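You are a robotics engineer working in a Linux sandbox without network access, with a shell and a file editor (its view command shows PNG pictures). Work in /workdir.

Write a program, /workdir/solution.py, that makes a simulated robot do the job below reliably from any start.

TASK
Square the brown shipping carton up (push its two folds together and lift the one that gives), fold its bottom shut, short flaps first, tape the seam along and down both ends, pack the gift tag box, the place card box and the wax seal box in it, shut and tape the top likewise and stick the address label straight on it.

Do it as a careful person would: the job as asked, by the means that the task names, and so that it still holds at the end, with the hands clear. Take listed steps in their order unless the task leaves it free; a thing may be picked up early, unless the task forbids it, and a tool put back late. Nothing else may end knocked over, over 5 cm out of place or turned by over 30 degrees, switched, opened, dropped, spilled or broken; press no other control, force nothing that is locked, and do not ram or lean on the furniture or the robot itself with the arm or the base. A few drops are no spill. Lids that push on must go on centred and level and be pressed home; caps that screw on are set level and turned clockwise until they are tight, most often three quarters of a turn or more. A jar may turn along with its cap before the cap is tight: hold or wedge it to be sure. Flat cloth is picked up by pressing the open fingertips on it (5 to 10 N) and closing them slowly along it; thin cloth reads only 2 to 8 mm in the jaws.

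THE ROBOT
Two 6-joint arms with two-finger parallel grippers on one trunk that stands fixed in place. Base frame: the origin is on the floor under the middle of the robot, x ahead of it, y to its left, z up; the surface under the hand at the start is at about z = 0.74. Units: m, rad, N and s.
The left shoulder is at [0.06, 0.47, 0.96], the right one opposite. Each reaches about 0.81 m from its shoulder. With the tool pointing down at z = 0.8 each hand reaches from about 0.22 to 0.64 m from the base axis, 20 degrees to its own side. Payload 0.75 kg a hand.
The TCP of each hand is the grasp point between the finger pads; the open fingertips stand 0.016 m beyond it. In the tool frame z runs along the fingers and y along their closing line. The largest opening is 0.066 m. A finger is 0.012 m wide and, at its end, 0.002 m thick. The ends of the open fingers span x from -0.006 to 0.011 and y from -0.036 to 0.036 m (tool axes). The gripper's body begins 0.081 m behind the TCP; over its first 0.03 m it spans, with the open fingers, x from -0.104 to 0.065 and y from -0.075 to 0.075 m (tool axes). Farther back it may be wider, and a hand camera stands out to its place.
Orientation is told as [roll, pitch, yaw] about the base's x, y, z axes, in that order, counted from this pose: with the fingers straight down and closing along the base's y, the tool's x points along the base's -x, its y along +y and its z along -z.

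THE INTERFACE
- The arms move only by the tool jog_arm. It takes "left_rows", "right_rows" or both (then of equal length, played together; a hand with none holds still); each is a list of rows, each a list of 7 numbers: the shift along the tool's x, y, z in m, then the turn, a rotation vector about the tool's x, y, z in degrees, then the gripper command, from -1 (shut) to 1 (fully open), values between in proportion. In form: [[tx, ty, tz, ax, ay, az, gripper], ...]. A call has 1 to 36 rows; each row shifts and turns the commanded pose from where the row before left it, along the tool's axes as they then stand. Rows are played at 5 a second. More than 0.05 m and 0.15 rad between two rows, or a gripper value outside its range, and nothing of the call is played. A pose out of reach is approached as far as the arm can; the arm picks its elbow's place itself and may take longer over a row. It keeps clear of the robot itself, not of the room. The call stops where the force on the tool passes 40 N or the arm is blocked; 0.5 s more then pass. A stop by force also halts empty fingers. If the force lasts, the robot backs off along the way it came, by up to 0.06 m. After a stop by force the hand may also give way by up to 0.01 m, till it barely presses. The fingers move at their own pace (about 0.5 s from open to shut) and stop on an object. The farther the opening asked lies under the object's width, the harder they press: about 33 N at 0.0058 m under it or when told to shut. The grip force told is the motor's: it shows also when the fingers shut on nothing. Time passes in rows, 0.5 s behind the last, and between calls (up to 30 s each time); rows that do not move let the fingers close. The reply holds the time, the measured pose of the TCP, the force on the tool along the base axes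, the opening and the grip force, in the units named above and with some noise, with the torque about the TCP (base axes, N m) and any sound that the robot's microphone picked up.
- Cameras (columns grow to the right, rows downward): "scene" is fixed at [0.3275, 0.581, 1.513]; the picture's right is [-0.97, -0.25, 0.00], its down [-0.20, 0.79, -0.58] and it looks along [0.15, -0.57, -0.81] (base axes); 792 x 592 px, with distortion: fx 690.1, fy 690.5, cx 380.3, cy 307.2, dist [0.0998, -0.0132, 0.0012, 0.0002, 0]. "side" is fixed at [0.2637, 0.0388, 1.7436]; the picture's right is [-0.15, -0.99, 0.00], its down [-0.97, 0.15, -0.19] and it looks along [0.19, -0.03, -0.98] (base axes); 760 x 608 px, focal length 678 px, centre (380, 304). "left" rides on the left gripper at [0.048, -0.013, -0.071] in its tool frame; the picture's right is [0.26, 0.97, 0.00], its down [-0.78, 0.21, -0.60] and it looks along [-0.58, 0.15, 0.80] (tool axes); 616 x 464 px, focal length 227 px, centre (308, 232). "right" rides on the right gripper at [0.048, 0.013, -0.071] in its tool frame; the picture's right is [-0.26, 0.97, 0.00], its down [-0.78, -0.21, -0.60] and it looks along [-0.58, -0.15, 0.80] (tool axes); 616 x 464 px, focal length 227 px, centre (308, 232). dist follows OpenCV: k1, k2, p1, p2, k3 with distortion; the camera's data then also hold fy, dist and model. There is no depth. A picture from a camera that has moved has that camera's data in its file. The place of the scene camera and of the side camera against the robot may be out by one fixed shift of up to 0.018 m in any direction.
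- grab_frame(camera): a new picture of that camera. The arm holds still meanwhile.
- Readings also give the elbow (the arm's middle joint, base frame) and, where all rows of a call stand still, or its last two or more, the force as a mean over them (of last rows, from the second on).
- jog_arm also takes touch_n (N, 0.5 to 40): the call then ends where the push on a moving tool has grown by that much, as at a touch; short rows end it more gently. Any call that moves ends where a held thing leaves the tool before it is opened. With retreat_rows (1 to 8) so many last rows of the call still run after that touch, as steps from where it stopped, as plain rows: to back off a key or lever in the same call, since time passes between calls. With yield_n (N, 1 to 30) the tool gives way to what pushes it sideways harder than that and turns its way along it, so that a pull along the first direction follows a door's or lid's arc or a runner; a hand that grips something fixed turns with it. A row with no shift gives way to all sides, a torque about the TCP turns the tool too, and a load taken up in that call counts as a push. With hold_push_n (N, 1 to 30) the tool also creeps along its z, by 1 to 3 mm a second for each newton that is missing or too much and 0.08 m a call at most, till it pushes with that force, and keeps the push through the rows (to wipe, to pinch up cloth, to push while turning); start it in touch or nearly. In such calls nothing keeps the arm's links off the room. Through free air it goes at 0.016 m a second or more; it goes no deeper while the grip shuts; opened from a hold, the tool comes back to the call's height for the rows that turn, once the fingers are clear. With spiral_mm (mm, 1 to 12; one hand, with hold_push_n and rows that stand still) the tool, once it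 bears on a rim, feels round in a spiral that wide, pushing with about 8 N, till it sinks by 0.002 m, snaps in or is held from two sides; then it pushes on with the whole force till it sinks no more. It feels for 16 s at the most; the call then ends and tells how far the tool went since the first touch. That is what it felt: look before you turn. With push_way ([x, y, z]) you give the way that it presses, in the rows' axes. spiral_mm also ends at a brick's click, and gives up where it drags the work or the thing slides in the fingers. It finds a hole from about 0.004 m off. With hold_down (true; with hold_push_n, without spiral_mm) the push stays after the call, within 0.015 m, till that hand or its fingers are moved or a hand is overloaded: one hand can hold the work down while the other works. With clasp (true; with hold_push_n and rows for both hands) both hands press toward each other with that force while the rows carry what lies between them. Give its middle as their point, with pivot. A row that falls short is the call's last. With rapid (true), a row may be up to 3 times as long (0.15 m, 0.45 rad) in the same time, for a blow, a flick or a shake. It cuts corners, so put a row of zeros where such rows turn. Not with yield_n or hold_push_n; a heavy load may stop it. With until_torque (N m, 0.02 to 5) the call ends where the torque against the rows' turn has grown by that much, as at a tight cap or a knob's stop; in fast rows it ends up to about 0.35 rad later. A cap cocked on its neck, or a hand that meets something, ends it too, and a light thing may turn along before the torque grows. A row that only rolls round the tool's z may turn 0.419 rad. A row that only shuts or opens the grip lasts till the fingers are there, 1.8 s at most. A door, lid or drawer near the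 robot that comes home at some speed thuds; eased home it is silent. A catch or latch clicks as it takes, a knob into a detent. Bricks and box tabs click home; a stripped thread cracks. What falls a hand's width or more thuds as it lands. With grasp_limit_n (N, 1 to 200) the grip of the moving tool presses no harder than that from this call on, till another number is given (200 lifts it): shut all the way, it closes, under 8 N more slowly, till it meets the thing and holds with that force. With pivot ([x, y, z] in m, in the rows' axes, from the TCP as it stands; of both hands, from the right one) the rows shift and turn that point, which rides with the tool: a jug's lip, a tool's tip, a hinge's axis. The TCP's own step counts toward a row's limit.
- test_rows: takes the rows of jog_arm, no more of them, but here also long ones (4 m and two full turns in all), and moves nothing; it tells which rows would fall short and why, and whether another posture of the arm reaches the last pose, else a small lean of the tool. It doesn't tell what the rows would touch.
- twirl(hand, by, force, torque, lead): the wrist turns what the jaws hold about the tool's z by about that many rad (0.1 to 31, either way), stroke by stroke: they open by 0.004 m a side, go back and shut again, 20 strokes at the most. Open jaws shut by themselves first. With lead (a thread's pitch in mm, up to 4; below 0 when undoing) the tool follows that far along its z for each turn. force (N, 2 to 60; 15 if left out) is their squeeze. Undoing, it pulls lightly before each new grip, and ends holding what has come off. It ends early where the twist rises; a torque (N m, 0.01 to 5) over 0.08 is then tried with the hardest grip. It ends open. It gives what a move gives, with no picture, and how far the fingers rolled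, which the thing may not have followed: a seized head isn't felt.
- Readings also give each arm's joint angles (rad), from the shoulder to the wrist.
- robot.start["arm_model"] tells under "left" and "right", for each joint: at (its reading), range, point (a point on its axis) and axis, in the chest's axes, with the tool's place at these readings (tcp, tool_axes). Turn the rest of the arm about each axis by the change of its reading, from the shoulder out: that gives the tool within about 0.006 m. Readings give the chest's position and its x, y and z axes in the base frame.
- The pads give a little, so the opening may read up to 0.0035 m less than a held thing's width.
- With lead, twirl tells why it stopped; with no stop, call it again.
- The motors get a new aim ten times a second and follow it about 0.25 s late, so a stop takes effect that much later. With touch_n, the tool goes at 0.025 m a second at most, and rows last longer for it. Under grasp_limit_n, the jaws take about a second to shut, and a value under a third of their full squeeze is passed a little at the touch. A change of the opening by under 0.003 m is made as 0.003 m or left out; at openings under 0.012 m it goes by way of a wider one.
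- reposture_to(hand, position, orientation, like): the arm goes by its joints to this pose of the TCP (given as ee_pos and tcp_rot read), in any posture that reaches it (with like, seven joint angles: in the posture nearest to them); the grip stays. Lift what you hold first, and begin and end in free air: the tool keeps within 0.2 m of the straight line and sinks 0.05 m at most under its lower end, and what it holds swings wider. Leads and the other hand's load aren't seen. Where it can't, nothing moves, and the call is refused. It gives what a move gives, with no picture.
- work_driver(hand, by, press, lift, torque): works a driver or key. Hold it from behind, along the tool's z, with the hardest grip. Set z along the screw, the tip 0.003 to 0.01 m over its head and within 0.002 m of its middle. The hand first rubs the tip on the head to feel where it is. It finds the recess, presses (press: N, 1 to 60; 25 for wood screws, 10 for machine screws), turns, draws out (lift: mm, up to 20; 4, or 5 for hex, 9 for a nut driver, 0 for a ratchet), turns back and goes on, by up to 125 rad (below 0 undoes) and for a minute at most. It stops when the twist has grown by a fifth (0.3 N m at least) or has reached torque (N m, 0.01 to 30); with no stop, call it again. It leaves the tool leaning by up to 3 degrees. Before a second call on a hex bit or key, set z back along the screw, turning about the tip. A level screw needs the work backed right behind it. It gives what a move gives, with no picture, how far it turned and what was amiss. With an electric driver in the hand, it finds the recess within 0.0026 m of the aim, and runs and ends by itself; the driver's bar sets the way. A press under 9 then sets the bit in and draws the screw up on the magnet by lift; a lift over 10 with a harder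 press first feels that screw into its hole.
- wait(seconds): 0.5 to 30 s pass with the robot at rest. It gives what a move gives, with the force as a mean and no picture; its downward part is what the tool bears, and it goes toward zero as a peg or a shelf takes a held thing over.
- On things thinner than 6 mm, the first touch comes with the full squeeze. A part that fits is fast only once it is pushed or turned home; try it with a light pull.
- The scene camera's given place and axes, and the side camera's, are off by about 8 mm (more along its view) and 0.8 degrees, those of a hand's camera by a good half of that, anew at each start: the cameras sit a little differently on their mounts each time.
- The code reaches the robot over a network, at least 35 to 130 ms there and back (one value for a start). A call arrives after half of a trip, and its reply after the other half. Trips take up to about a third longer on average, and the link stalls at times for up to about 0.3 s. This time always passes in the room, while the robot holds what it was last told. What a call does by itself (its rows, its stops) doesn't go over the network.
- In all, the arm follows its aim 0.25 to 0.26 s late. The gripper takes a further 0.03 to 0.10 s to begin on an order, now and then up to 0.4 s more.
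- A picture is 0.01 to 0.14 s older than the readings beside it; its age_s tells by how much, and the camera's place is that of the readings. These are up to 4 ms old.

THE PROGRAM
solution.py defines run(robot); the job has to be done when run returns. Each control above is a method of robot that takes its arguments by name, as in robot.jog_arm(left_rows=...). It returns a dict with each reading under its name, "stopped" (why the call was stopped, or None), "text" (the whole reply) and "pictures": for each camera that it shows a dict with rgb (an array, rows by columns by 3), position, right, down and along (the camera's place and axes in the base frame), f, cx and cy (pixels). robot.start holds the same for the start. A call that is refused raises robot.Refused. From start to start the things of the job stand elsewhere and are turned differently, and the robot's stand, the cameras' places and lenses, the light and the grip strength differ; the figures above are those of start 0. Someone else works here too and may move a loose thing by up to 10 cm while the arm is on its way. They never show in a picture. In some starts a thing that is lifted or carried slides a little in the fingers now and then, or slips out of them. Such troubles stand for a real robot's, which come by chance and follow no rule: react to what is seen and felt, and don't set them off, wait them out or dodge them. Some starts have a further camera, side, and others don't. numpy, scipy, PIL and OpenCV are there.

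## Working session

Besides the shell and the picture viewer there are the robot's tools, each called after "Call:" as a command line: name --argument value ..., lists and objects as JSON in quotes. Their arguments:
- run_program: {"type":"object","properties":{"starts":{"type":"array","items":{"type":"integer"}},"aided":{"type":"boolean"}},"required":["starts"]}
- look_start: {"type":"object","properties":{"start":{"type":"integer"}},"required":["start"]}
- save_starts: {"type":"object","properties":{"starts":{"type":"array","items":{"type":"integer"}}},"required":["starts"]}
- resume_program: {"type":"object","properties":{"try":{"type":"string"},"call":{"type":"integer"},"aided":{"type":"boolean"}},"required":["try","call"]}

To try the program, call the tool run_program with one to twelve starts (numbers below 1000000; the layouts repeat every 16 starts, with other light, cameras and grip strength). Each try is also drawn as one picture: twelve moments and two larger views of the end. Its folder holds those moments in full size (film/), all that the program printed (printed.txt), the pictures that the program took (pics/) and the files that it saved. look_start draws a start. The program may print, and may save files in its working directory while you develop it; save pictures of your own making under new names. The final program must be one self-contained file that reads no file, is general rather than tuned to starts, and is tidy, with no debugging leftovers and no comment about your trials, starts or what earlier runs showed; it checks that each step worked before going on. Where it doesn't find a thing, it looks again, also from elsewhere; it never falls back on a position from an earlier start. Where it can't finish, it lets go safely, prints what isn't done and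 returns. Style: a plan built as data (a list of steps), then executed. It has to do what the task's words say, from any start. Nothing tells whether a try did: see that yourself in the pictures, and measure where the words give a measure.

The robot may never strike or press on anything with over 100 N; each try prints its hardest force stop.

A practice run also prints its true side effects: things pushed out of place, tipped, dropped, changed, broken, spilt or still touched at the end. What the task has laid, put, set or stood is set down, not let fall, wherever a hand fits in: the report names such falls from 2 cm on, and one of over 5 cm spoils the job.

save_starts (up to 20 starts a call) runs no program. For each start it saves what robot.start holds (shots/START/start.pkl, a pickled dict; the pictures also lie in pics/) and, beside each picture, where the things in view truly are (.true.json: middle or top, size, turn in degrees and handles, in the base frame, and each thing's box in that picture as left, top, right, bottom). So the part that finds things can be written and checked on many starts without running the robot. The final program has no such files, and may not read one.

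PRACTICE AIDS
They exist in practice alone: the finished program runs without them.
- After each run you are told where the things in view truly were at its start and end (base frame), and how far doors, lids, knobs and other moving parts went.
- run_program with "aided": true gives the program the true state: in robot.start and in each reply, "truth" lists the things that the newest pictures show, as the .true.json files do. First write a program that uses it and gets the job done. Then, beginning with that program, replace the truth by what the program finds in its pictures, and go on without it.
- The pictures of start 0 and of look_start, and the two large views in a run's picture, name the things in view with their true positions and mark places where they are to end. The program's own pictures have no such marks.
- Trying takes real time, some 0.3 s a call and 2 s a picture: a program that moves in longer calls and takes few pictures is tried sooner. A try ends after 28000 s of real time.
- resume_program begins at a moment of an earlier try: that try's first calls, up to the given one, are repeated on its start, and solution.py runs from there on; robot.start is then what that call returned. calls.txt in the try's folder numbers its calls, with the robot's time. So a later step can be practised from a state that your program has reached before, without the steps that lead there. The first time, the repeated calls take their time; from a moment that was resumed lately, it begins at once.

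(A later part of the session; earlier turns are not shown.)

```bash
cd /workdir && cat src/e_shapes.py src/f_cell.py
```

```text
# ---------------------------------------------------------------- the shapes of the arms

def hand_blocks(opening):
    fingers = [span(x, sorted((k * opening / 2, k * (opening / 2 + thick))), z) for k in (-1, 1) for x, thick, z in (
        ((-0.002, 0.009), 0.003, (0.008, 0.016)), ((-0.007, 0.014), 0.009, (-0.006, 0.008)),
        ((-0.015, 0.021), 0.017, (-0.026, -0.006)), ((-0.027, 0.033), 0.028, (-0.07, -0.026)))]
    return fingers + [span((-0.03, 0.045), (-0.075, 0.075), (-0.1, -0.07)), span((0.035, 0.062), (-0.025, 0.025), (-0.09, -0.068)),
                      span((-0.105, -0.03), (-0.022, 0.022), (-0.14, -0.095)), span((-0.035, 0.035), (-0.04, 0.04), (-0.225, -0.1))]


def arm_blocks(arm, q):
    """The hand with what it holds, the forearm and the upper arm at these joint readings."""
    points, axes, tcp = chain(arm.hand, q + arm.error[:6])
    links = [(Pose((a + b) / 2, aim(b - a, axes[1])), vec(0.032, 0.03, norm(b - a) / 2)) for a, b in (points[2:4], points[1:3])]
    return placed(Pose(arm.error[6:9]), placed(tcp, hand_blocks(0.034 + 0.032 * arm.grip) + arm.held) + links)


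def clearance(some, others):
    """A lower bound on the distance between two lists of blocks; below 0 where they overlap."""
    (pa, Ra, ha), (pb, Rb, hb) = ((np.array([p.p for p, _ in blocks]), np.array([p.R.T for p, _ in blocks]),
                                   np.array([half for _, half in blocks])) for blocks in (some, others))
    Ra, Rb = np.broadcast_arrays(Ra[:, None], Rb[None])
    crossed = np.cross(Ra[:, :, :, None], Rb[:, :, None]).reshape(*Ra.shape[:2], 9, 3)
    length = norm(crossed, axis=-1, keepdims=True)
    axes = np.concatenate([Ra, Rb, np.where(length > 1e-3, crossed / (length + 1e-12), EZ)], 2)
    reach = ((np.abs(axes @ Ra.swapaxes(2, 3)) * ha[:, None, None]).sum(-1)
             + (np.abs(axes @ Rb.swapaxes(2, 3)) * hb[None, :, None]).sum(-1))
    return (np.abs((axes * (pb[None] - pa[:, None])[:, :, None]).sum(-1)) - reach).max(-1).min()
# ---------------------------------------------------------------- getting about

SEEN, SURE = 0.42, 0.68                                 # shares of an outline that show a thing, and that leave no doubt


def slant(toward, degrees):
    """The direction that leans so far from straight down."""
    return np.asarray(toward) * np.sin(rad(degrees)) - EZ * np.cos(rad(degrees))


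def outward(arm, point):
    """The level direction from an arm's shoulder to a point."""
    return unit((point - shoulder(arm.hand)) * (1, 1, 0))


def pressing(point, normal, R, finger=0.0):
    """The pose in which the shut fingertips, or the one so far along y, just touch a face at that point."""
    return tips_at(point + normal * (np.abs(normal @ R)[:2] @ (0.005, 0.0015 if finger else 0.003)) - finger * R[:, 1], R)


def backed(pose, by):
    """The pose drawn back along the fingers."""
    return pose + -by * pose.R[:, 2]


def eased(path):
    """The poses without their pushes."""
    return [pose.pushing(np.zeros(3)) for pose in path]


class Way:
    """Of several paths of poses for an arm, the one that it follows with the most ease, and its posture at the start."""

    def __init__(self, arm, paths, obstacles=()):
        self.arm, self.path, self.q, self.ease, self.choice = arm, None, None, -np.inf, None
        for k, path in enumerate(paths):
            for q in arm.postures(path[0], arm.aim):
                track = arm.trace(path, q)
                if track is None:
                    continue
                ease = min(0.3, *(arm.ease(q) for q in track)) - 0.003 * np.abs(q - arm.aim).sum() - 0.04 * k / len(paths)
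                if obstacles and ease > self.ease:
                    ease += 20 * min(0, *(clearance(arm_blocks(arm, q), obstacles) - 0.008 for q in track))
                if ease > self.ease:
                    self.path, self.q, self.ease, self.choice = path, q, ease, k


class Cell(Rig):
    """The rig, and what is known of the things on the table."""

    def __init__(self, robot):
        super().__init__(robot)
        self.things, self.doubted = {}, set()

    @property
    def carton(self):
        return self.things["carton"]

    @property
    def edge(self):
        """Where the table begins, a little before the mat."""
        return self.mat[0] - 0.235

    def obstacles(self, *but):
        """The blocks of the robot's body, the leaflet behind the mat and the things that lie about, but for those named."""
        x, y, _ = self.mat
        but += (self.left.carried, self.right.carried)
        body = placed(Pose((self.left.error[6:9] + self.right.error[6:9]) / 2), [span((-0.2, 0.18), (-0.6, 0.6), (0.5, 0.83))])
        blocks = body + [span((x + 0.245, x + 0.5), (y - 0.25, y + 0.25), (0.7, 1.0))]
        return blocks + [block for name, thing in self.things.items() if name not in but for block in thing.blocks()]

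    def travel(self, goals):
        """Goes through free air to joint readings ({arm: q}), with the arms raised on the way as far as is needed."""
        fixed = self.obstacles() + [span((0.1, 1), (-1, 1), (0.5, TABLE))]

        def room(qs):
            left, right = (arm_blocks(arm, qs.get(arm, arm.aim)) for arm in (self.left, self.right))
            moving = (left if self.left in goals else []) + (right if self.right in goals else [])
            return min(clearance(moving, fixed), clearance(left, right))

        def least_room(routes):
            return min(room({arm: route[k] + (route[k + 1] - route[k]) * t for arm, route in routes.items()})
                       for k, count in enumerate((3, 12, 3)) for t in (np.arange(count) + 0.5) / count)

        need, tried = min(0.03, room({}), room(goals)) - 0.003, []
        for first, last in ((0, 0), (0, 0.2), (0.2, 0), (0.2, 0.2), (0.2, 0.45), (0.45, 0.2), (0.45, 0.45), (0.7, 0.7)):
            routes = {arm: [arm.aim, arm.aim - first * np.eye(6)[1], q - last * np.eye(6)[1], q] for arm, q in goals.items()}
            tried.append((least_room(routes), routes))
            if tried[-1][0] >= need:
                break
        least, routes = max(tried, key=lambda t: t[0])
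        if least < min(0, need):
            raise Trouble("there is no clear way for the arms")
        self.swing({arm: route[1:] for arm, route in routes.items()})

    def begin(self, *ways):
        """Takes the arms to the start of their ways and on to the second pose, where they settle."""
        if any(way.path is None for way in ways):
            raise Trouble("the work is out of reach")
        self.travel({way.arm: way.q for way in ways})
        self.move({way.arm: way.path[1] for way in ways})
        self.settle(*(way.arm for way in ways))

    def approach(self, name, *ways):
        """Begins the ways to a thing, looks at it once more, and shifts them to where it is now."""
        known = self.things[name]
        self.begin(*ways)
        thing, support = self.spot(self.views(), [known])
        distance, turn = known.level.gap(thing.level)
        if support >= SEEN:
            self.things[name] = thing
        if support < SEEN or distance > 0.015 or turn > 0.15:
            self.move({way.arm: way.path[0] for way in ways})
            raise Trouble(f"the {name} is not where it was")
        for way in ways:
            way.path = [(thing.level @ known.level.inv() @ pose).pushing(pose.push) for pose in way.path]

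    def watch(self, middle, spread=0.0, back=0.25):
        """Takes the hands, clear over everything, to where their cameras see a place, or one to either side of it."""
        goals = {}
        for arm in self.arms.values():
            place, foot = middle + arm.side * spread * EY, shoulder(arm.hand) * (1, 1, 0)
            toward = outward(arm, place)
            out = (place - foot) @ toward - back
            height = TABLE + (0.39 if arm.carried else 0.31)
            pose = tips_at(foot + np.clip(out, 0.24, 0.42) * toward + height * EZ, aim(slant(toward, 24), -toward))
            goals[arm] = arm.postures(pose, vec(0, 0, 0, 0, 1.3, 0))[0] if out < 0.55 else parked(arm)
        self.travel(goals)
        for arm in goals:
            if arm.adrift:
                self.sync(arm, arm.aim)

    def views(self, *names):
        """New pictures, of all cameras if none is named, in which the arms are marked."""
        solids = corners([(pose, half + 0.003) for arm in self.arms.values() for pose, half in arm_blocks(arm, arm.q)])
        views = [self.look(name) for name in names or (*self.fixed, *SIDE)]
        for view in views:
            view.hide(solids)
        return views

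    def spot(self, views, guesses, within=0.13):
        """The best fit of a thing in any of the guessed states, where it was or within that distance, and its support."""
        best = max((guess.fitted(views, WIDE) for guess in guesses), key=lambda fit: fit[1])
        if best[1] < SURE:
            x, y = guesses[0].x[:2]
            places = table_grid(np.arange(max(x - within, self.edge), min(x + within, self.mat[0] + 0.3), 0.02),
                                np.arange(max(y - within, -0.72), min(y + within, 0.72), 0.02), TABLE).reshape(-1, 3)
            best = max(best, find(views, guesses, places), key=lambda fit: fit[1])
        return best

    def locate(self, *guesses, views=None):
        """Finds a thing in one of the guessed states, looking from several places if need be."""
        name, place, best = guesses[0].name, guesses[0].level.p, (None, 0)
        for lookout in [None] * bool(views) + [(place,), (self.mat, 0.0, 0.45), (self.mat, 0.3), (place, 0.0, 0.12)]:
            if lookout:
                self.watch(*lookout)
                views = self.views()
            best = max(best, self.spot(views, guesses, 1.0), key=lambda fit: fit[1])
            if best[1] >= SEEN + 0.1:
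                break
        if best[1] < SEEN:
            raise Trouble(f"the {name} is not to be seen")
        self.things[name] = best[0]
        self.doubted.discard(name)
        return best[0]

    def known(self, name, *states):
        """A thing as it was last seen. After any trouble it is looked for anew, also in these other states."""
        return self.locate(self.things[name], *states) if name in self.doubted else self.things[name]

    def pinch(self, *arms):
        for arm in arms:
            arm.grip, arm.pinching = -1.0, True
        self.stay(arms, 3)

    def release(self, arms, opening):
        for arm in arms:
            arm.grip, arm.pinching = grip_for(opening), False
            self.carry(arm, None)
        self.stay(arms, 3, grasp_limit_n=200)

    def carry(self, arm, name, hold=Pose()):
        """Notes that an arm holds a thing, or nothing; hold is the pose of the TCP in the thing's frame."""
        kind = KINDS.get(name, NOTHING)
        arm.carried, arm.hold, arm.held = name, hold, placed(hold.inv(), kind.blocks)
        arm.load, arm.point = (kind.mass, hold.inv().p), hold.inv()(ROLLER) if kind is GUN else TIP

    def check_hold(self, arm):
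        """Looks how the thing that an arm carries lies in its fingers."""
        name, arm.held = arm.carried, []
        thing, support = Thing(name, arm.pose @ arm.hold.inv()).fitted(self.views(), WIDE, [0.006] * 3 + [0.08] * 3)
        self.carry(arm, name, thing.pose.inv() @ arm.pose if support >= SEEN else arm.hold)
        if abs(arm.opening - KINDS[name].width) > 0.008:
            raise Trouble(f"the {name} is not in the fingers as it should be")

    def recover(self):
        """After trouble: lets the carton go, notes what has been lost, and draws the hands back from the work."""
        self.doubted = set(self.things)
        for arm in self.arms.values():
            if arm.pinching or (arm.carried and arm.opening < KINDS[arm.carried].width - 0.01):
                self.release([arm], 0.03)
            self.carry(arm, arm.carried, arm.hold)
            arm.push = np.zeros(3)
        for arm in sorted(self.arms.values(), key=lambda arm: not arm.carried):
            if self.things and clearance(arm_blocks(arm, arm.q), self.obstacles() + [span((0.1, 1), (-1, 1), (0.5, TABLE))]) < 0.02:
                back = backed(arm.pose, 0.04) + 0.005 * EZ
                with suppress(Trouble):
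                    self.move({arm: back}, 0.08)
                    self.move({arm: back + (0.07 * EZ - 0.02 * outward(arm, back.p))})


def survey(cell):
    """Finds all the things. The board lies under the boxes, turned as they are."""
    views = cell.views(*cell.fixed)
    cell.watch(cell.mat, 0.25)
    views += cell.views(*SIDE)
    for name in ("tape gun", "label feeder", *BOXES):
        cell.locate(Thing(name).at(np.r_[cell.mat[:2], 0]), views=views)
    cell.locate(Carton("lying", np.r_[cell.mat[:2], -SQUARE, rad(2)]), views=views)
    boxes = np.array([cell.things[name].x for name in BOXES])
    cell.things["board"] = Thing("board").at(np.r_[boxes[:, :2].mean(0), np.angle(np.exp(4j * boxes[:, 2]).sum()) / 4])
```

```bash
cd /workdir && cat src/g_site.py src/h_square.py src/i_turn.py
```

```text
# ---------------------------------------------------------------- where the carton should be

REACH = 0.585                                           # how far from the shoulder a wrist works well


class Needs:
    """What some work asks of the carton's place: poses of the hands within reach, these hands and further blocks clear of
    the other things, feet on the table, and for taping a seam that lies well for the left wrist."""

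    def __init__(self, hands=(), blocks=(), feet=(), taping=False):
        self.hands, self.blocks, self.feet, self.taping = list(hands), list(blocks), list(feet), taping

    def __add__(self, other):
        return Needs(self.hands + other.hands, self.blocks + other.blocks, self.feet + other.feet, self.taping or other.taping)


def standing_needs(carton):
    return Needs(blocks=carton.blocks(), feet=carton.level([(k * 0.07, -0.06, 0) for k in (-1, 1)]))


def site_costs(cell, carton, needs, sites):
    """How badly each site (x, y, yaw) would suit the work that is told for the carton where it is."""
    def at_sites(points, sites):
        x, y, z = carton.level.inv()(np.reshape(points, (-1, 3))).T
        c, s = np.cos(sites[:, 2:]), np.sin(sites[:, 2:])
        return np.stack([sites[:, :1] + c * x - s * y, sites[:, 1:2] + s * x + c * y, 0 * c + z + TABLE], -1)

    def lack(margin, wanted):
        return np.maximum(0, 1 - margin / wanted) ** 2

    cost = 2 * norm(sites[:, :2] - carton.x[:2], axis=1) + 0.5 * np.abs(wrap(sites[:, 2] - carton.x[2]))
    cost += lack(at_sites(needs.feet, sites)[..., 0].min(1) - cell.edge, 0.015)
    for arm in {arm for arm, _ in needs.hands}:
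        wrists = at_sites([backed(pose, HAND).p for other, pose in needs.hands if other is arm], sites)
        cost += lack(REACH - norm(wrists - shoulder(arm.hand) - arm.error[6:9], axis=-1).max(1), 0.02)
    if needs.taping:
        radial = np.arctan2(*(sites[:, :2] - shoulder("left")[:2]).T[::-1])
        cost += ((sites[:, 2] - np.maximum(rad(-78), radial - rad(25))) / rad(12)) ** 2
    points = np.vstack([surface(needs.blocks, 0.035), *corners([b for _, pose in needs.hands for b in placed(pose, hand_blocks(0.03))])])
    likely = np.r_[np.argsort(cost)[:600], len(sites) - 1]
    points, room = at_sites(points[points[:, 2] < TABLE + 0.12], sites[likely]), np.full(len(sites), -1.0)
    room[likely] = np.min([(np.abs((points - pose.p) @ pose.R) - half).max(-1).min(-1) for pose, half in cell.obstacles("carton")], 0)
    return cost + lack(room, 0.018)


def best_site(cell, carton, needs, sites=None):
    """The carton at the site that suits the needs best, and how much better that is than where it is."""
    if sites is None:
        axes = np.arange(cell.edge + 0.04, 0.6, 0.012), np.arange(-0.2, 0.26, 0.012), rad(np.arange(-105, -54, 5))
        sites = np.stack(np.meshgrid(*axes), -1).reshape(-1, 3)
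    sites = np.vstack([sites, carton.x[:3]])
    costs = site_costs(cell, carton, needs, sites)
    return carton.at(sites[costs.argmin()]), costs[-1] - costs.min()


def slide(cell, arms, carton, site, lead=0.0, speed=0.05):
    """The hands, as they hold the carton, take it over the table to a site."""
    distance, turn = carton.level.gap(site.level)
    steps = np.linspace(0, 1, int(max(distance / 0.02, turn / 0.1)) + 2)[1:]
    paths = {arm: [carton.level.toward(site.level, t) @ carton.level.inv() @ arm.goal for t in steps] for arm in arms}
    cell.move({arm: [pose.pushing(arm.push + lead * unit(path[-1].p - arm.goal.p)) for pose in path] for arm, path in paths.items()}, speed)
    cell.things["carton"] = site
# ---------------------------------------------------------------- squaring the carton up

SHEARS = (2, 20, 35, 50, 65, 85)
FIRST_BEND, LAST_BEND = 100, 136                        # the creases keep about 35 and 86 degrees of these


def on_ledge(carton, forward, height):
    """The shut fingertips before the flat carton, where its lowest flap stands out from under the others."""
    return tips_at(carton.level((0.025, forward - 0.13, height)), aim(slant(carton.w, 43), -carton.u))


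def on_lower_flap(carton):
    """The open fingertips on the lowest flap of the slanted carton."""
    R = aim(slant(carton.w, 53), -EZ)
    return Pose(carton.level((0, -0.107, CARD)) - R @ vec(0.008, 0, 0.016), R)


def at_fold(carton, angle):
    """The corner of the shut fingertips at the right fold, with the right wall lifted so far."""
    R, t = aim(slant(-carton.u, 14 + 0.8 * angle), carton.u), rad(angle)
    return Pose(carton.level((0.106 + 0.148 * np.cos(t), -0.03, 0.148 * np.sin(t) - 0.002)) - R @ vec(-0.001, 0, 0.016), R)


def on_wall(carton, angle):
    """The shut fingertips on the right wall, lifted so far."""
    wall = carton.pose @ Pose(LENGTH / 2 * EX, rot(-rad(angle) * EY))
    return tips_at(wall((0.135, -0.015, -0.004)), aim(slant(-carton.u, min(60, 15 + 0.8 * angle)), carton.u))


def bending_needs(cell, carton):
    hands = [(cell.left, on_lower_flap(carton)), (cell.right, on_wall(carton, LAST_BEND)), (cell.right, on_wall(carton, 35) + 0.04 * carton.u)]
    return Needs(hands, carton.blocks() + carton.sheared(LAST_BEND).blocks(), [on_lower_flap(carton)(TIP)])


def lifting_needs(cell, carton):
    hands = [(cell.left, on_ledge(carton, 0, 0.005)), (cell.right, at_fold(carton, 2) + 0.008 * carton.u), (cell.right, at_fold(carton, 45)),
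             (cell.right, on_wall(carton, FIRST_BEND)), (cell.left, on_lower_flap(carton)),
             (cell.right, on_wall(carton, LAST_BEND) + 0.05 * carton.u), (cell.left, carton.pose @ rolling_hold(carton.sheared(86), cell.left, 33))]
    return Needs(hands, carton.blocks() + carton.sheared(FIRST_BEND).blocks(), [on_ledge(carton, -0.005, 0)(TIP)])


def drag_flat(cell, carton, site):
    """Both hands press on the flat carton and draw it to a site."""
    ways = []
    for arm, along in ((cell.left, -0.04), (cell.right, 0.21)):
        point, arm.grip = carton.level((along, -0.03, 0.007)), 0.5
        touch = tips_at(point, aim(slant(outward(arm, point), 13), -outward(arm, point)))
        ways.append(Way(arm, [[touch + 0.09 * EZ, touch + 0.025 * EZ, touch + 0.003 * EZ, touch.pushing(-6 * EZ)]]))
    cell.approach("carton", *ways)
    cell.move({way.arm: way.path[2:] for way in ways}, 0.04)
    slide(cell, [cell.left, cell.right], cell.carton, site, 3, 0.04)
    cell.move({way.arm: [way.arm.goal + 0.002 * EZ, way.arm.goal + 0.08 * EZ] for way in ways}, 0.1)
    return cell.locate(site)


def push_slanted(cell, carton, by):
    """The left fingertips push the slanted carton to the right, by the foot of its left fold."""
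    arm, u, paths = cell.left, carton.u, []
    arm.grip = 1.0
    for lean, roll in ((-10, -1), (-10, 1), (5, -1), (5, 1), (-22, -1), (-22, 1)):
        touch = tips_at(carton.level((-LENGTH / 2 - 0.009, 0, 0.0035)), aim(slant(u, lean), roll * u))
        paths.append([touch + 0.13 * EZ, touch + (0.03 * EZ - 0.004 * u), touch + -0.006 * u, touch + by * u, touch + ((by - 0.01) * u + 0.13 * EZ)])
    way = Way(arm, paths, cell.obstacles("carton"))
    cell.approach("carton", way)
    cell.move({arm: way.path[2:4]}, 0.04)
    cell.move({arm: way.path[4]})
    return cell.locate(carton.at(np.r_[carton.level(by * EX)[:2], carton.x[2]]))


def lift_fold(cell):
    """The left hand pins the lowest flap down; the right one pushes the right fold in, lifts it and bends the walls up."""
    left, right = cell.left, cell.right
    carton = cell.known("carton", *map(cell.carton.sheared, SHEARS))
    if carton.shear > rad(14):
        return
    site, gain = best_site(cell, carton, lifting_needs(cell, carton))
    if gain > 1:
        carton = drag_flat(cell, carton, site)
    left.grip = right.grip = -1.0

    def touches(carton):
        return {left: on_ledge(carton, -0.001, 0.002), right: at_fold(carton, 1.7) + 0.009 * carton.u}

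    cell.approach("carton", *(Way(arm, [[touch + 0.1 * EZ, touch + 0.02 * EZ, touch]]) for arm, touch in touches(carton).items()))
    carton = cell.carton
    cell.move({arm: [touch + 0.004 * EZ, touch.pushing(-4 * EZ)] for arm, touch in touches(carton).items()}, 0.03)
    rise = {arm: np.clip(arm.miss[2], -0.004, 0.004) * EZ for arm in (left, right)}
    cell.move({left: on_ledge(carton, 0, 0.008) + rise[left], right: touches(carton)[right] + (rise[right] + 0.002 * EZ)}, 0.03)
    cell.settle(left)
    pin = on_ledge(carton, 0.016, 0.005) + rise[left]
    cell.move({left: [pin + 0.003 * EZ, pin.pushing(1.5 * carton.w - 8 * EZ)]}, 0.02)
    arc = [(at_fold(carton, angle) + rise[right]).pushing(-3 * carton.u) for angle in (2, 8, 18, 30, 45, 60)]
    cell.move({right: arc[:4]}, 0.04)
    lifted, support = cell.spot(cell.views(), [carton.sheared(28), carton], 0.03)
    if support >= SEEN and lifted.shear > rad(14):
        cell.move({right: arc[4:] + [on_wall(carton, angle).pushing(-2 * carton.u) for angle in range(70, FIRST_BEND + 1, 10)]}, 0.07)
        cell.call("wait", seconds=1)
        cell.move({right: [on_wall(carton, angle) for angle in (85, 70, 55, 40)]}, 0.1)
    else:
        cell.move({right: eased(arc[2::-1])}, 0.05)
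    cell.move({left: [pin + 0.003 * EZ, pin + (0.01 * EZ - 0.03 * carton.w), pin + (0.12 * EZ - 0.04 * carton.w)],
               right: [right.goal, right.goal + (0.03 * carton.u + 0.02 * EZ), right.goal + (0.04 * carton.u + 0.12 * EZ)]}, 0.12)
    if cell.locate(*map(carton.sheared, (35, 50, 20, 2))).shear < rad(14):
        raise Trouble("the carton is still flat")


def bend_square(cell):
    """The left hand holds the lower wall; the right one bends the others far over, so that they spring back to upright."""
    left, right = cell.left, cell.right
    lift_fold(cell)
    carton = cell.carton
    if carton.shear > rad(80):
        return
    sites = [np.r_[carton.level(by * EX)[:2], carton.x[2]] for by in np.arange(0.02, 0.15, 0.01)]
    site, gain = best_site(cell, carton, bending_needs(cell, carton), sites)
    if gain > 0.7:
        carton = push_slanted(cell, carton, carton.level.gap(site.level)[0])
    left.grip, right.grip = 1.0, -1.0
    u, w, pin = carton.u, carton.w, on_lower_flap(carton)
    arc = [on_wall(carton, angle).pushing(-2 * u) for angle in np.linspace(deg(carton.shear), LAST_BEND, 11)]
    back = [on_wall(carton, angle) for angle in (120, 105, 90, 78)]
    hold = Way(left, [[pin + (0.14 * EZ - 0.05 * w), pin + (0.02 * EZ - 0.03 * w), pin + 0.008 * EZ, pin, pin.pushing(-10 * EZ)]])
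    bend = Way(right, [[arc[0] + (0.05 * u + 0.12 * EZ), arc[0] + 0.04 * u] + arc + back + [back[-1] + (0.06 * u + 0.1 * EZ)]])
    cell.approach("carton", hold, bend)
    cell.move({left: hold.path[2:]}, 0.05)
    cell.move({right: bend.path[2:-5]}, 0.1)
    cell.call("wait", seconds=8)
    cell.move({right: bend.path[-5:-1]}, 0.1)
    cell.move({left: hold.path[3::-1], right: bend.path[-1]}, 0.12)
    if cell.locate(*map(cell.carton.sheared, SHEARS[::-1])).shear < rad(76):
        raise Trouble("the carton is not square")
# ---------------------------------------------------------------- turning the carton over

def rolling_hold(carton, arm, lean, roll=-1):
    """In the lying carton's frame: the pose that pinches the upper of the flaps toward the robot."""
    z = vec(arm.side * np.sin(rad(lean)), np.cos(rad(lean)), 0)
    point = vec(WIDTH * np.cos(carton.shear) - 0.018 * arm.side, 0.026 - HEIGHT / 2 - FLAP, WIDTH * np.sin(carton.shear) + CARD / 2)
    return tips_at(point, aim(z, roll * arm.side * EX))


def rolled(carton):
    """The carton as it stands when it has been rolled away from the robot, and the point that it rolls on."""
    stance, end = ("upturned", HEIGHT / 2 + FLAP) if carton.stance == "lying" else ("upright", HEIGHT / 2 + CARD)
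    middle = carton.level((WIDTH / 2 * np.cos(carton.shear), end + CARD + WIDTH / 2, 0))
    return Carton(stance, np.r_[middle[:2], carton.x[2:4]]), vec(0, end, -CARD)


def rolling_path(carton, site, hold):
    pivot, start, end = rolled(carton)[1], carton.pose @ hold, site.pose @ hold
    path = [backed(start, 0.045) + 0.08 * EZ, backed(start, 0.045), start]
    for angle in range(6, 91, 6):
        t = np.clip((angle - 12) / 60, 0, 1)
        R = carton.level.toward(site.level, t).R @ rot(-rad(angle) * EX)
        path.append(Pose(carton.pose(pivot) * (1 - t) + site.pose(pivot) * t - R @ pivot, R) @ hold)
    return path + [backed(end, 0.05)]


def roll_up(cell, stance):
    """One hand takes the lying carton by a flap, and rolls it onto its far end at a site that suits the work to come."""
    carton = cell.carton
    if carton.stance != stance:
        carton = cell.known("carton", rolled(carton)[0])
    if carton.stance == stance:
        return
    standing = rolled(carton)[0]
    needs = standing_needs(standing) + closing_needs(cell, standing)
    if stance == "upright":
        packing = standing_needs(standing) + packing_needs(cell, standing)
        site = best_site(cell, standing, needs + packing)[0]
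        if best_site(cell, site, standing_needs(site) + packing_needs(cell, site))[1] > 1:
            site = best_site(cell, standing, packing)[0]
    else:
        site = best_site(cell, standing, needs)[0]
    cell.left.grip = cell.right.grip = 0.2
    way = max((Way(arm, [rolling_path(carton, site, rolling_hold(carton, arm, *how)) for how in ((25, -1), (33, -1), (15, -1), (20, 1))],
                   cell.obstacles("carton")) for arm in (cell.left, cell.right)), key=lambda way: way.ease + 0.05 * way.arm.side)
    cell.approach("carton", way)
    cell.move({way.arm: way.path[2]}, 0.08)
    cell.pinch(way.arm)
    cell.move({way.arm: way.path[3:-1]}, 0.1)
    cell.release([way.arm], 0.04)
    cell.move({way.arm: way.path[-1]}, 0.1)
    cell.things["carton"] = site
    if cell.locate(site, carton).stance != stance:
        raise Trouble("the carton has not stayed standing")


def tipped(carton, back):
    """The upturned carton as it lies when it has been tipped away from the robot and drawn back so far."""
    middle = carton.level((WIDTH / 2 * np.cos(carton.shear), WIDTH / 2 + CARD - back + FLAP + HEIGHT / 2, 0))
    return Carton("tipped", np.r_[middle[:2], carton.x[2], np.pi - carton.shear])


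def tipping_path(carton, arm, back):
    """The shut fingertips press on an end wall, at its upper near corner, and go round the carton's far foot."""
    def at(angle, force=0.0, off=0.0):
        foot = carton.level @ Pose((WIDTH / 2 + CARD - back * np.clip((angle - 8) / 52, 0, 1)) * EY, rot(-rad(angle) * EX))
        point = foot((-arm.side * (LENGTH / 2 + CARD + off) - 0.057 / np.tan(carton.shear), 0.015 - WIDTH, 0.15))
        return tips_at(point, aim(slant(arm.side * carton.u, 80), foot.R[:, 1])).pushing(force * arm.side * carton.u)

    return ([at(0, off=0.04) + 0.09 * EZ, at(0, off=0.02), at(0)] + [at(angle, 8) for angle in range(0, 91, 5)]
            + [at(90), at(90, off=0.025), at(90, off=0.04) + 0.1 * EZ])


def tip_over(cell):
    """Both hands clasp the taped carton by its ends and tip it onto its far wall."""
    carton = cell.carton
    if carton.stance == "upturned":
        carton = cell.known("carton", tipped(carton, 0.1))
    if carton.stance == "tipped":
        return
    foot = max(cell.edge + 0.02 + LENGTH / 2 * abs(carton.u[0]), 0.35)
    back = (carton.level((WIDTH / 2 + CARD) * EY)[0] - foot) / carton.w[0]
    cell.left.grip = cell.right.grip = -1.0
    ways = [Way(arm, [tipping_path(carton, arm, back)]) for arm in (cell.left, cell.right)]
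    cell.approach("carton", *ways)
    for first, last, speed in ((2, 4, 0.04), (4, -2, 0.08), (-2, None, 0.15)):
        cell.move({way.arm: way.path[first:last] for way in ways}, speed)
    carton, cell.things["carton"] = cell.carton, tipped(cell.carton, back)
    if cell.locate(cell.carton, carton).stance != "tipped":
        raise Trouble("the carton has not tipped over")


def bring(cell, needs):
    """If the open carton stands badly for some work, both hands take it by its short flaps and slide it to a better site."""
    carton = cell.carton
    site, gain = best_site(cell, carton, standing_needs(carton) + needs)
    if gain < 1.2:
        return carton
    ways, shift = [], site.level @ carton.level.inv()
    for arm in (cell.left, cell.right):
        flap, arm.grip, paths = carton.hinge(2 + arm.side) @ Pose(R=rot(carton.flaps[2 + arm.side] * EY)), grip_for(0.035), []
        for lean, roll in ((20, -1), (20, 1), (32, -1), (5, -1), (-12, -1)):
            z = carton.w * np.sin(rad(lean)) - flap.R[:, 2] * np.cos(rad(lean))
            hold = tips_at(flap((FLAP - 0.022) * EZ), aim(z, roll * carton.w))
            paths.append([backed(hold, 0.07), backed(hold, 0.04), hold, shift @ hold, backed(shift @ hold, 0.06)])
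        ways.append(Way(arm, paths))
    cell.approach("carton", *ways)
    cell.move({way.arm: way.path[2] for way in ways}, 0.06)
    cell.pinch(cell.left, cell.right)
    cell.move({way.arm: way.path[2].pushing(EZ) for way in ways})
    slide(cell, [cell.left, cell.right], cell.carton, site, 1.5)
    cell.move({way.arm: eased([way.arm.goal]) for way in ways})
    cell.release([cell.left, cell.right], 0.03)
    cell.move({way.arm: backed(way.arm.goal, 0.06) for way in ways}, 0.1)
    return cell.locate(cell.carton)
```

```bash
cd /workdir && cat src/j_pack.py src/k_fold.py src/l_tape.py
```

```text
# ---------------------------------------------------------------- taking things and packing the boxes

FLOOR = TABLE + 0.0065                                  # of the upright carton
SLOTS = dict(zip(BOXES, ((0.056, 18), (-0.054, -18), (0.0, 0))))        # where along the carton, and how far the hand rolls


def lowest(blocks):
    return np.vstack(corners(blocks))[:, 2].min()


def grasp_path(arm, thing, hold, lean):
    """Down to a grasp and up again. The hand leans by a rotation vector, told in the thing's frame."""
    upright = thing.pose @ hold
    grasp, inward = tips_at(upright(TIP), rot(thing.pose.R @ lean) @ upright.R), -outward(arm, upright.p)
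    return [grasp + (0.12 * EZ + 0.03 * inward), grasp + 0.04 * EZ, grasp, grasp + 0.04 * EZ, grasp + (0.18 * EZ + 0.06 * inward)]


def take(cell, arm, name, options, opening, force):
    """Grasps a thing by the best of these (hold, lean) and lifts it."""
    thing, arm.grip = cell.known(name), grip_for(opening)
    way = Way(arm, [grasp_path(arm, thing, *option) for option in options], cell.obstacles(name, "board"))
    cell.approach(name, way)
    cell.move({arm: way.path[2] + 0.03 * EZ})
    cell.move({arm: way.path[2]}, 0.08)
    cell.grip(arm, 0, 6, grasp_limit_n=force)
    if abs(arm.opening - KINDS[name].width) > 0.008:
        cell.release([arm], opening)
        raise Trouble(f"the fingers have missed the {name}")
    cell.carry(arm, name, options[way.choice][0])
    arm.grasp = way.path[2]
    cell.move({arm: way.path[3:]}, 0.12)


def put_back(cell, arm):
    """Sets what an arm carries down where it was taken."""
    thing = cell.things[arm.carried]
    down = arm.grasp + (lowest(thing.blocks()) - lowest(placed(arm.grasp, arm.held))) * EZ
    above = down + (0.16 * EZ - 0.05 * outward(arm, down.p))
    cell.begin(Way(arm, [[above, down + 0.04 * EZ, down]]))
    cell.move({arm: down.pushing(-10 * arm.load[0] * EZ)}, 0.05)
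    arm.push = np.zeros(3)
    cell.release([arm], arm.opening + 0.022)
    cell.move({arm: [down + 0.05 * EZ, above]}, 0.12)


def box_hold(name):
    """The hold on a box that has the fingertips 0.042 m beyond the carton's middle when the box lies near its far wall."""
    half = KINDS[name].blocks[0][1]
    return tips_at(vec(0, half[1] - 0.025, half[2] - 0.012), aim(slant(EY, 26), -EY))


def packing_path(carton, name, held):
    """From over the open carton down to a box's slot, with the held blocks just on the floor."""
    (along, roll), half = SLOTS[name], KINDS[name].blocks[0][1]

    def at(along, roll, height):
        box = carton.level @ Pose((along, 0.067 - half[1], 0.03), rot(-rad(roll) * EY))
        hand = box @ box_hold(name)
        shift = np.clip(box.p - hand(held[0][0].p), -0.01, 0.01) * (1, 1, 0)
        return hand + (shift + (FLOOR + height - lowest(placed(hand, held))) * EZ)

    return [at(0, -12, 0.2), at(0, -12, 0.175), at(0, -8, 0.12), at(0.6 * along, roll, 0.06), at(along, roll, 0.03), at(along, roll, 0)]


def packing_needs(cell, carton):
    paths = [packing_path(carton, name, placed(box_hold(name).inv(), KINDS[name].blocks)) for name in BOXES if name in cell.things]
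    return Needs([(cell.right, pose) for path in paths for pose in path[1:]])


def seen_inside(cell, name):
    """Whether the right hand's camera shows the box's colour on the carton's floor."""
    places = cell.carton.level(table_grid(np.arange(-0.08, 0.081, 0.01), np.arange(-0.05, 0.051, 0.01), 0.0).reshape(-1, 3))
    return max(score for score, _ in search(cell.views("right"), cell.things[name].patches(), places, cell.carton.x[2:3])) > 0.1


def pack(cell, name):
    """The right hand takes a box from the board and sets it down in the carton."""
    arm = cell.right
    cell.known("carton")
    if arm.carried != name:
        bring(cell, packing_needs(cell, cell.carton))
        holds = [Pose(R=rot(turn * EZ)) @ box_hold(name) for turn in (0, np.pi)]
        take(cell, arm, name, [(hold, rad(lean) * EY) for lean in (0, 12, -12) for hold in holds], 0.066, 12)
    cell.check_hold(arm)
    way = Way(arm, [packing_path(cell.carton, name, arm.held)])
    cell.approach("carton", way)
    cell.move({arm: way.path[2:4]}, 0.15)
    cell.settle(arm)
    cell.move({arm: way.path[4:]}, 0.05)
    cell.release([arm], KINDS[name].width + 0.008)
    cell.move({arm: way.path[-2:2:-1]}, 0.1)
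    inside = seen_inside(cell, name)
    cell.move({arm: way.path[2::-1]}, 0.15)
    if not inside:
        raise Trouble(f"the {name} is not to be seen in the carton")
    del cell.things[name]
# ---------------------------------------------------------------- folding an end shut

def on_flap(carton, k, angle, radius, shift, R, force=0.0, off=0.0, finger=0.0):
    """The pose that pushes on a standing carton's flap, folded so far, at that distance from its crease."""
    hinge, t = carton.hinge(k), rad(angle)
    normal = hinge.R @ vec(-np.cos(t), 0, np.sin(t))
    point = hinge(radius * vec(np.sin(t), 0, np.cos(t))) + (CARD / 2 + off) * normal + shift
    return pressing(point, normal, R, finger).pushing(-force * normal)


def flap_path(carton, k, last, radius, shift, axes, force, finger=0.0):
    """From clear above a flap onto it, and round with it to the last angle; axes(angle) gives the hand's axes."""
    first = min(deg(carton.flaps[k]), last - 20)

    def at(angle, force=0.0, off=0.0):
        return on_flap(carton, k, angle, radius, shift, axes(angle), force, off, finger)

    angles = np.linspace(first, last, int((last - first) / 12) + 2)
    return [at(first, off=0.03) + 0.04 * EZ, at(first, off=0.018)] + [at(a, force * min(1, (a - first) / 45)) for a in angles]


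def short_path(carton, arm, last, across):
    inward = arm.side * carton.u
    return flap_path(carton, 2 + arm.side, last, 0.05, across * carton.w, lambda a: aim(slant(inward, 50 - a / 8), -inward), 5)


def holding_path(carton, arm):
    """One open finger presses the short flap on its side down; then the hand rights itself, a finger on each flap."""
    inward, k, where = arm.side * carton.u, 2 + arm.side, 0.046 * carton.w

    def axes(lean):
        return aim(rot(rad(10) * carton.u) @ slant(inward, lean), -carton.w)

    finger = -0.0345 * np.sign(axes(0)[:, 1] @ inward)
    path = flap_path(carton, k, 97, 0.0725, where, lambda a: axes(28), 3.5, finger)
    path += [on_flap(carton, k, 97, 0.0725, where, axes(lean), force, 0, finger) for lean, force in ((17, 3.5), (6, 7))]
    return path + [path[-1] + 0.015 * EZ, path[-1] + (0.1 * EZ - 0.04 * outward(arm, carton.top))]


def pinching_way(carton, arm, k, obstacles):
    """The fingers take a long flap by its end and turn it about its crease."""
    inward, first = arm.side * carton.u, min(deg(carton.flaps[k]), 50)

    def at(angle, lean, roll):
        flap = carton.hinge(k) @ Pose(R=rot(rad(angle) * EY))
        z = inward * np.sin(rad(lean)) - flap.R[:, 2] * np.cos(rad(lean))
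        return tips_at(flap(0.048 * EZ) - 0.076 * inward, aim(z, roll * flap.R[:, 2]))

    paths, arm.grip = [], grip_for(0.03)
    for how in ((65, -1), (65, 1), (75, -1), (75, 1)):
        start = at(first, *how)
        paths.append([backed(start, 0.045) + 0.03 * EZ, backed(start, 0.045), start]
                     + [at(a, *how).pushing(-(3 + a / 25) * EZ) for a in np.linspace(first, 78, 9)[1:]] + [at(a, *how) for a in (68, 58, 48)])
    return Way(arm, paths, obstacles)


def closing_needs(cell, carton):
    """What folding an end shut and taping it ask for."""
    hands = [(cell.left, pose) for pose in holding_path(carton, cell.left)[-3:-1]]
    return Needs(hands + [(cell.right, pose) for pose in short_path(carton, cell.right, 100, 0)[1:]]) + taping_needs(cell, carton)


def fold_states(carton):
    return [carton.folded(*angles) for angles in ((0, 57, 0, 57), (42, 88, 42, 88), (42, 88, 0, 88), (0, 0, 0, 0))]


def fold_short_flaps(cell):
    """Both hands fold the short flaps in together. They spring back half way."""
    carton = cell.known("carton", *fold_states(cell.carton))
    if carton.flaps[1::2].min() > rad(40):
        return
    carton = bring(cell, closing_needs(cell, carton))
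    cell.left.grip = cell.right.grip = -1.0
    ways = [Way(arm, [short_path(carton, arm, 100, 0)]) for arm in (cell.left, cell.right)]
    cell.approach("carton", *ways)
    cell.move({way.arm: way.path[2:] for way in ways}, 0.1)
    cell.call("wait", seconds=3)
    cell.move({way.arm: eased(way.path[:-4:-1]) + [way.path[-3] + (0.06 * EZ - 0.02 * way.arm.side * carton.u)] for way in ways}, 0.12)
    cell.things["carton"] = cell.carton.folded(0, 57, 0, 57)
    if cell.locate(*fold_states(cell.carton)[::3]).flaps[1::2].min() < rad(40):
        raise Trouble("the short flaps have not stayed folded")


def fold_long_flaps(cell):
    """The left hand holds the short flaps down while the right one folds the near long flap over them; then the left
    one folds the far flap. Holding both, they slide the carton to a better site for taping if there is need."""
    left, right = cell.left, cell.right
    carton = cell.known("carton", *fold_states(cell.carton))
    hold = None
    if carton.flaps[1::2].min() < rad(80) or carton.flaps[0] < rad(25):
        left.grip, right.grip = 1.0, -1.0
        hold, helper = Way(left, [holding_path(carton, left)]), Way(right, [short_path(carton, right, 93, -0.02)])
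        cell.approach("carton", hold, helper)
        cell.move({left: hold.path[2:-4], right: helper.path[2:]}, 0.08)
        cell.move({left: hold.path[-4:-2]}, 0.05)
        cell.move({right: [right.goal + 0.01 * EZ, right.goal + (0.07 * EZ + 0.06 * carton.u)]}, 0.1)
        cell.things["carton"] = Carton(carton.stance, np.r_[cell.carton.x[:4], np.where([1, 0, 1, 0], cell.carton.flaps, SQUARE)])
    ways = []
    for arm, k in ((right, 0), (left, 2)):
        ways.append(pinching_way(cell.carton, arm, k, cell.obstacles("carton")) if arm is right or not hold else None)
        if ways[-1] is None:
            cell.move({left: hold.path[-2:]}, 0.1)
            ways[-1] = pinching_way(cell.carton, arm, k, cell.obstacles("carton"))
        if hold or arm is left:
            cell.begin(ways[-1])
        else:
            cell.approach("carton", ways[-1])
        cell.move({arm: ways[-1].path[2]}, 0.08)
        cell.pinch(arm)
        cell.move({arm: ways[-1].path[3:-3]}, 0.1)
        cell.things["carton"] = Carton(carton.stance, np.where(np.arange(8) == 4 + k, rad(78), cell.carton.x))
    cell.call("wait", seconds=5)
    cell.move({way.arm: way.path[-3:] for way in ways}, 0.1)
    carton = cell.carton.folded(42, 88, 42, 88)
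    site, gain = best_site(cell, carton, standing_needs(carton) + taping_needs(cell, carton))
    cell.things["carton"] = carton
    if gain > 1.2:
        slide(cell, [left, right], carton, site, 2)
    cell.release([left, right], 0.02)
    cell.move({arm: backed(arm.goal, 0.05) for arm in (left, right)}, 0.1)
    flaps = cell.locate(cell.carton, *fold_states(cell.carton)[::2]).flaps
    if flaps[::2].min() < rad(25) or flaps[1::2].min() < rad(78):
        raise Trouble("the long flaps have not stayed over the short ones")
# ---------------------------------------------------------------- taping a seam

END, TAIL = LENGTH / 2 + CARD, 0.045
GUN_HOLD = tips_at(vec(-0.072, -0.0276, -0.0155), aim(slant(EX, 42), -EX))


def gun_on(carton, hold, along, depth, face, lean, force=0.0, off=0.0):
    """The hand's pose with the gun's roller on the seam's line, so far along it to the left and so far below the top.
    face is -90 on the right end, 0 on the top and 90 on the left end; lean is the gun's slope."""
    ahead = -carton.u
    normal = ahead * np.sin(rad(face)) + EZ * np.cos(rad(face))
    nose, side = -(ahead * np.cos(rad(lean)) + EZ * np.sin(rad(lean))), np.cross(EZ, ahead)
    R = np.column_stack([nose, np.cross(side, nose), side])
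    roller = carton.top + along * ahead - depth * EZ + (ROLLER_RADIUS + off) * normal
    return (Pose(roller - R @ ROLLER, R) @ hold).pushing(-force * normal + 0.2 * force * np.cross(side, normal))


# The gun's way, leg by leg: along, depth, face, lean, force and how far off the carton.
GUN_LEGS = {
    "wait": [(0.13, 0, 0, 42, 0, 0.13)],
    "over": [(0.02, 0, 0, 44, 0, 0.12), (-0.07, 0, 0, 46, 0, 0.09), (-END, 0, -25, 50, 0, 0.05), (-END, 0, -90, 60, 0, 0.014),
             (-END, TAIL, -90, 69, 0, 0.012)],
    "start": [(-END, TAIL, -90, 70, 0), (-END, TAIL, -90, 70, 7, -0.006), (-END, 0.022, -90, 67, 7, -0.006), (-END, 0, -90, 62, 6, -0.005),
              (-END, 0, -60, 60, 6, -0.003), (-END, 0, -30, 58, 7, -0.001), (-END, 0, 0, 57, 8), (-0.08, 0, 0, 57, 9), (-0.05, 0, 0, 57, 9)],
    "along": [(-0.025, 0, 0, 56, 9), (0.0, 0, 0, 53, 9), (0.03, 0, 0, 48, 9), (0.055, 0, 0, 44, 9), (0.08, 0, 0, 40, 9)],
    "edge": [(END, 0, 0, 36, 8), (END + 0.014, 0, 0, 34, 7), (END + 0.024, 0.003, 0, 33, 5), (END, 0.004, 90, 33, 0, 0.006)],
    "down": [(END, 0.005, 90, 33, 3), (END, 0.007, 90, 33, 6, -0.003), (END, 0.022, 90, 33, 6, -0.003), (END, TAIL - 0.005, 90, 33, 6, -0.003)],
    "cut": [(END, TAIL - 0.005, 90, lean, 6, -0.003) for lean in (39, 44, 50, 56)],
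    "away": [(END, TAIL, 90, 50, 0, 0.02), (END, 0, 90, 45, 0, 0.025), (END, 0, 10, 42, 0, 0.1)]}


def gun_legs(carton, arm, hold):
    """The tracks of the gun's legs, and by how much of the allowed slack the gun has to be turned askew."""
    path = [gun_on(carton, hold, *where) for leg in GUN_LEGS.values() for where in leg]
    track, worst = arm.bend(path, hold.inv()(ROLLER), carton.level.R @ np.diag(rad(vec(4, 2, 8))))
    entries = iter(zip(track, (pose.push for pose in path)))
    return {name: [next(entries) for _ in leg] for name, leg in GUN_LEGS.items()}, worst


def flat_on(carton, along, turn, across, height, force=0.0):
    """The pose in which the back of the shut fingers lies flat across the seam."""
    way = rot(rad(turn) * EZ) @ carton.w
    R = aim(slant(way, 70), EZ)
    return Pose(carton.top - along * carton.u + across * carton.w + height * EZ - R @ vec(-0.001, 0, 0.016), R).pushing(-force * EZ)


def shutting_path(carton, along, turn):
    """The fingers come down flat on both long flaps, and go with the far one's edge till both are shut."""
    first = min(carton.flaps[2], rad(70))
    path = [flat_on(carton, along, turn, 0.014 + FLAP * (1 - np.sin(a)), FLAP * np.cos(a), 14 * (a - first) / (np.pi / 2 - first))
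            for a in np.linspace(first, np.pi / 2, 5)]
    return [path[0] + (0.04 * EZ - 0.06 * carton.w), path[0] + 0.018 * EZ] + path


def backstop(carton, off, force=0.0):
    """The pose in which the open fingertips bear on the right end, either side of the tape."""
    R = aim(slant(-carton.u, 55), EZ)
    return tips_at(carton.top + (END + 0.003 + off) * carton.u - 0.035 * EZ, R).pushing(-force * carton.u)


def taping_needs(cell, carton):
    gun = [gun_on(carton, GUN_HOLD, *GUN_LEGS[leg][-1]) for leg in ("over", "along", "down")]
    hands = [(cell.left, pose) for pose in gun] + [(cell.right, flat_on(carton, 0.035, 0, across, 0)) for across in (0.014, -0.042)]
    return Needs(hands, [block for pose in gun for block in placed(pose @ GUN_HOLD.inv(), GUN.blocks)], taping=True)


def holder_way(cell, legs):
    """The way for the hand that holds the flaps shut, out of the way of the gun's arm, and its along and turn."""
    arm, carton, found = cell.right, cell.carton, []
    passing = [block for q, _ in legs["over"][-3:] + legs["start"][::2] for block in arm_blocks(cell.left, q)]
    for place in product((0.035, 0.015, 0.055), (0, -15, 15, 30)):
        way = Way(arm, [shutting_path(carton, *place) + [flat_on(carton, *place, -0.042, 0)]], cell.obstacles("carton"))
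        if way.path:
            room = clearance(passing, arm_blocks(arm, arm.trace(way.path, way.q)[-2]))
            found.append((min(0.02, room) + 0.05 * way.ease - 0.0002 * len(found), way, place))
    if not found:
        raise Trouble("the flaps are out of reach")
    return max(found, key=lambda f: f[0])[1:]


def tape_shares(carton, views):
    """How much tape shows along the seam and down the right and the left end."""
    def share(points, normal):
        points = carton.top + np.array(points) @ carton.level.R.T
        facing = [view for view in views if unit(view.pose.p - points.mean(0)) @ normal > 0.25]
        return max([agreement([view], is_tape, points).mean() for view in facing], default=0)

    seam = [(along, across, 0) for along in np.arange(-0.09, 0.091, 0.01) for across in (-0.012, 0.012)]
    ends = [[(k * END, across, -depth) for depth in (0.01, 0.016, 0.022) for across in (-0.01, 0, 0.01)] for k in (1, -1)]
    return share(seam, EZ), share(ends[0], carton.u), share(ends[1], -carton.u)


def run_tape(cell):
    """The right hand holds the flaps shut and then backs the carton, while the left one runs the gun up the right end,
    along the seam and down the left end, and tilts it till the blade cuts."""
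    left, right = cell.left, cell.right
    cell.travel({left: gun_legs(cell.carton, left, left.hold)[0]["wait"][0][0]})
    cell.check_hold(left)
    right.grip = -1.0
    holder, place = holder_way(cell, gun_legs(cell.carton, left, left.hold)[0])
    cell.approach("carton", holder)
    right.point = vec(-0.008, 0, -0.002)
    cell.move({right: holder.path[2:-1]}, 0.05)
    carton, support = cell.carton.folded(90, 90, 90, 90).fitted(cell.views(), WIDE)
    legs, askew = gun_legs(carton, left, left.hold)
    if support < SEEN or askew > 2.5:
        raise Trouble("the carton is not shut, or not where the gun can be run over it")
    cell.things["carton"] = carton
    cell.glide({left: legs["over"][:-2]}, 0.15)
    cell.settle(left)
    cell.glide({left: legs["over"][-2:]}, 0.08)
    cell.glide({left: legs["start"]}, 0.033)
    cell.move({right: [flat_on(carton, *place, across, 0, force) for across, force in ((0.012, 3), (-0.042, 3), (-0.042, 8))]}, 0.08)
    cell.glide({left: legs["along"]}, 0.05)
    cell.move({right: right.goal + 0.04 * EZ}, 0.1)
    right.point, right.grip = TIP, 1.0
    stop = Way(right, [[backstop(carton, 0.04) + 0.07 * EZ, backstop(carton, 0.015), backstop(carton, 0, 1)]])
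    cell.begin(stop)
    cell.move({right: stop.path[2]}, 0.04)
    cell.glide({left: legs["edge"]}, 0.03)
    cell.glide({left: legs["down"], right: [(right.aim, -force * carton.u) for force in (2, 5)]}, 0.03)
    for tilt in legs["cut"]:
        cell.glide({left: [tilt]}, 0.06)
        if "snap" in cell.reply.get("heard", ""):
            break
    cell.glide({left: legs["away"][:1], right: [(right.aim, np.zeros(3))]}, 0.06)
    cell.glide({left: legs["away"][1:]}, 0.12)
    cell.move({right: stop.path[1::-1]})


def tape_seam(cell):
    """Takes the gun, tapes the seam, puts the gun back and looks at the tape."""
    left = cell.left
    carton = cell.known("carton", cell.carton.folded(42, 88, 42, 88), cell.carton.folded(90, 90, 90, 90))
    if carton.flaps[::2].max() < rad(65) and best_site(cell, carton, standing_needs(carton) + taping_needs(cell, carton))[1] > 2.5:
        if left.carried:
            put_back(cell, left)
        fold_long_flaps(cell)
    if not left.carried:
        take(cell, left, "tape gun", [(GUN_HOLD, rad(lean) * EX) for lean in (0, 7, -7, 13, -13, 19, -19)], 0.047, 200)
    run_tape(cell)
    put_back(cell, left)
    cell.watch(cell.carton.top)
    views = cell.views()
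    carton = cell.locate(cell.carton, cell.carton.folded(42, 88, 42, 88), views=views)
    if carton.flaps.min() < rad(80) or min(tape_shares(carton, views)) < 0.3:
        raise Trouble("the tape does not run along the seam and down both ends")
```

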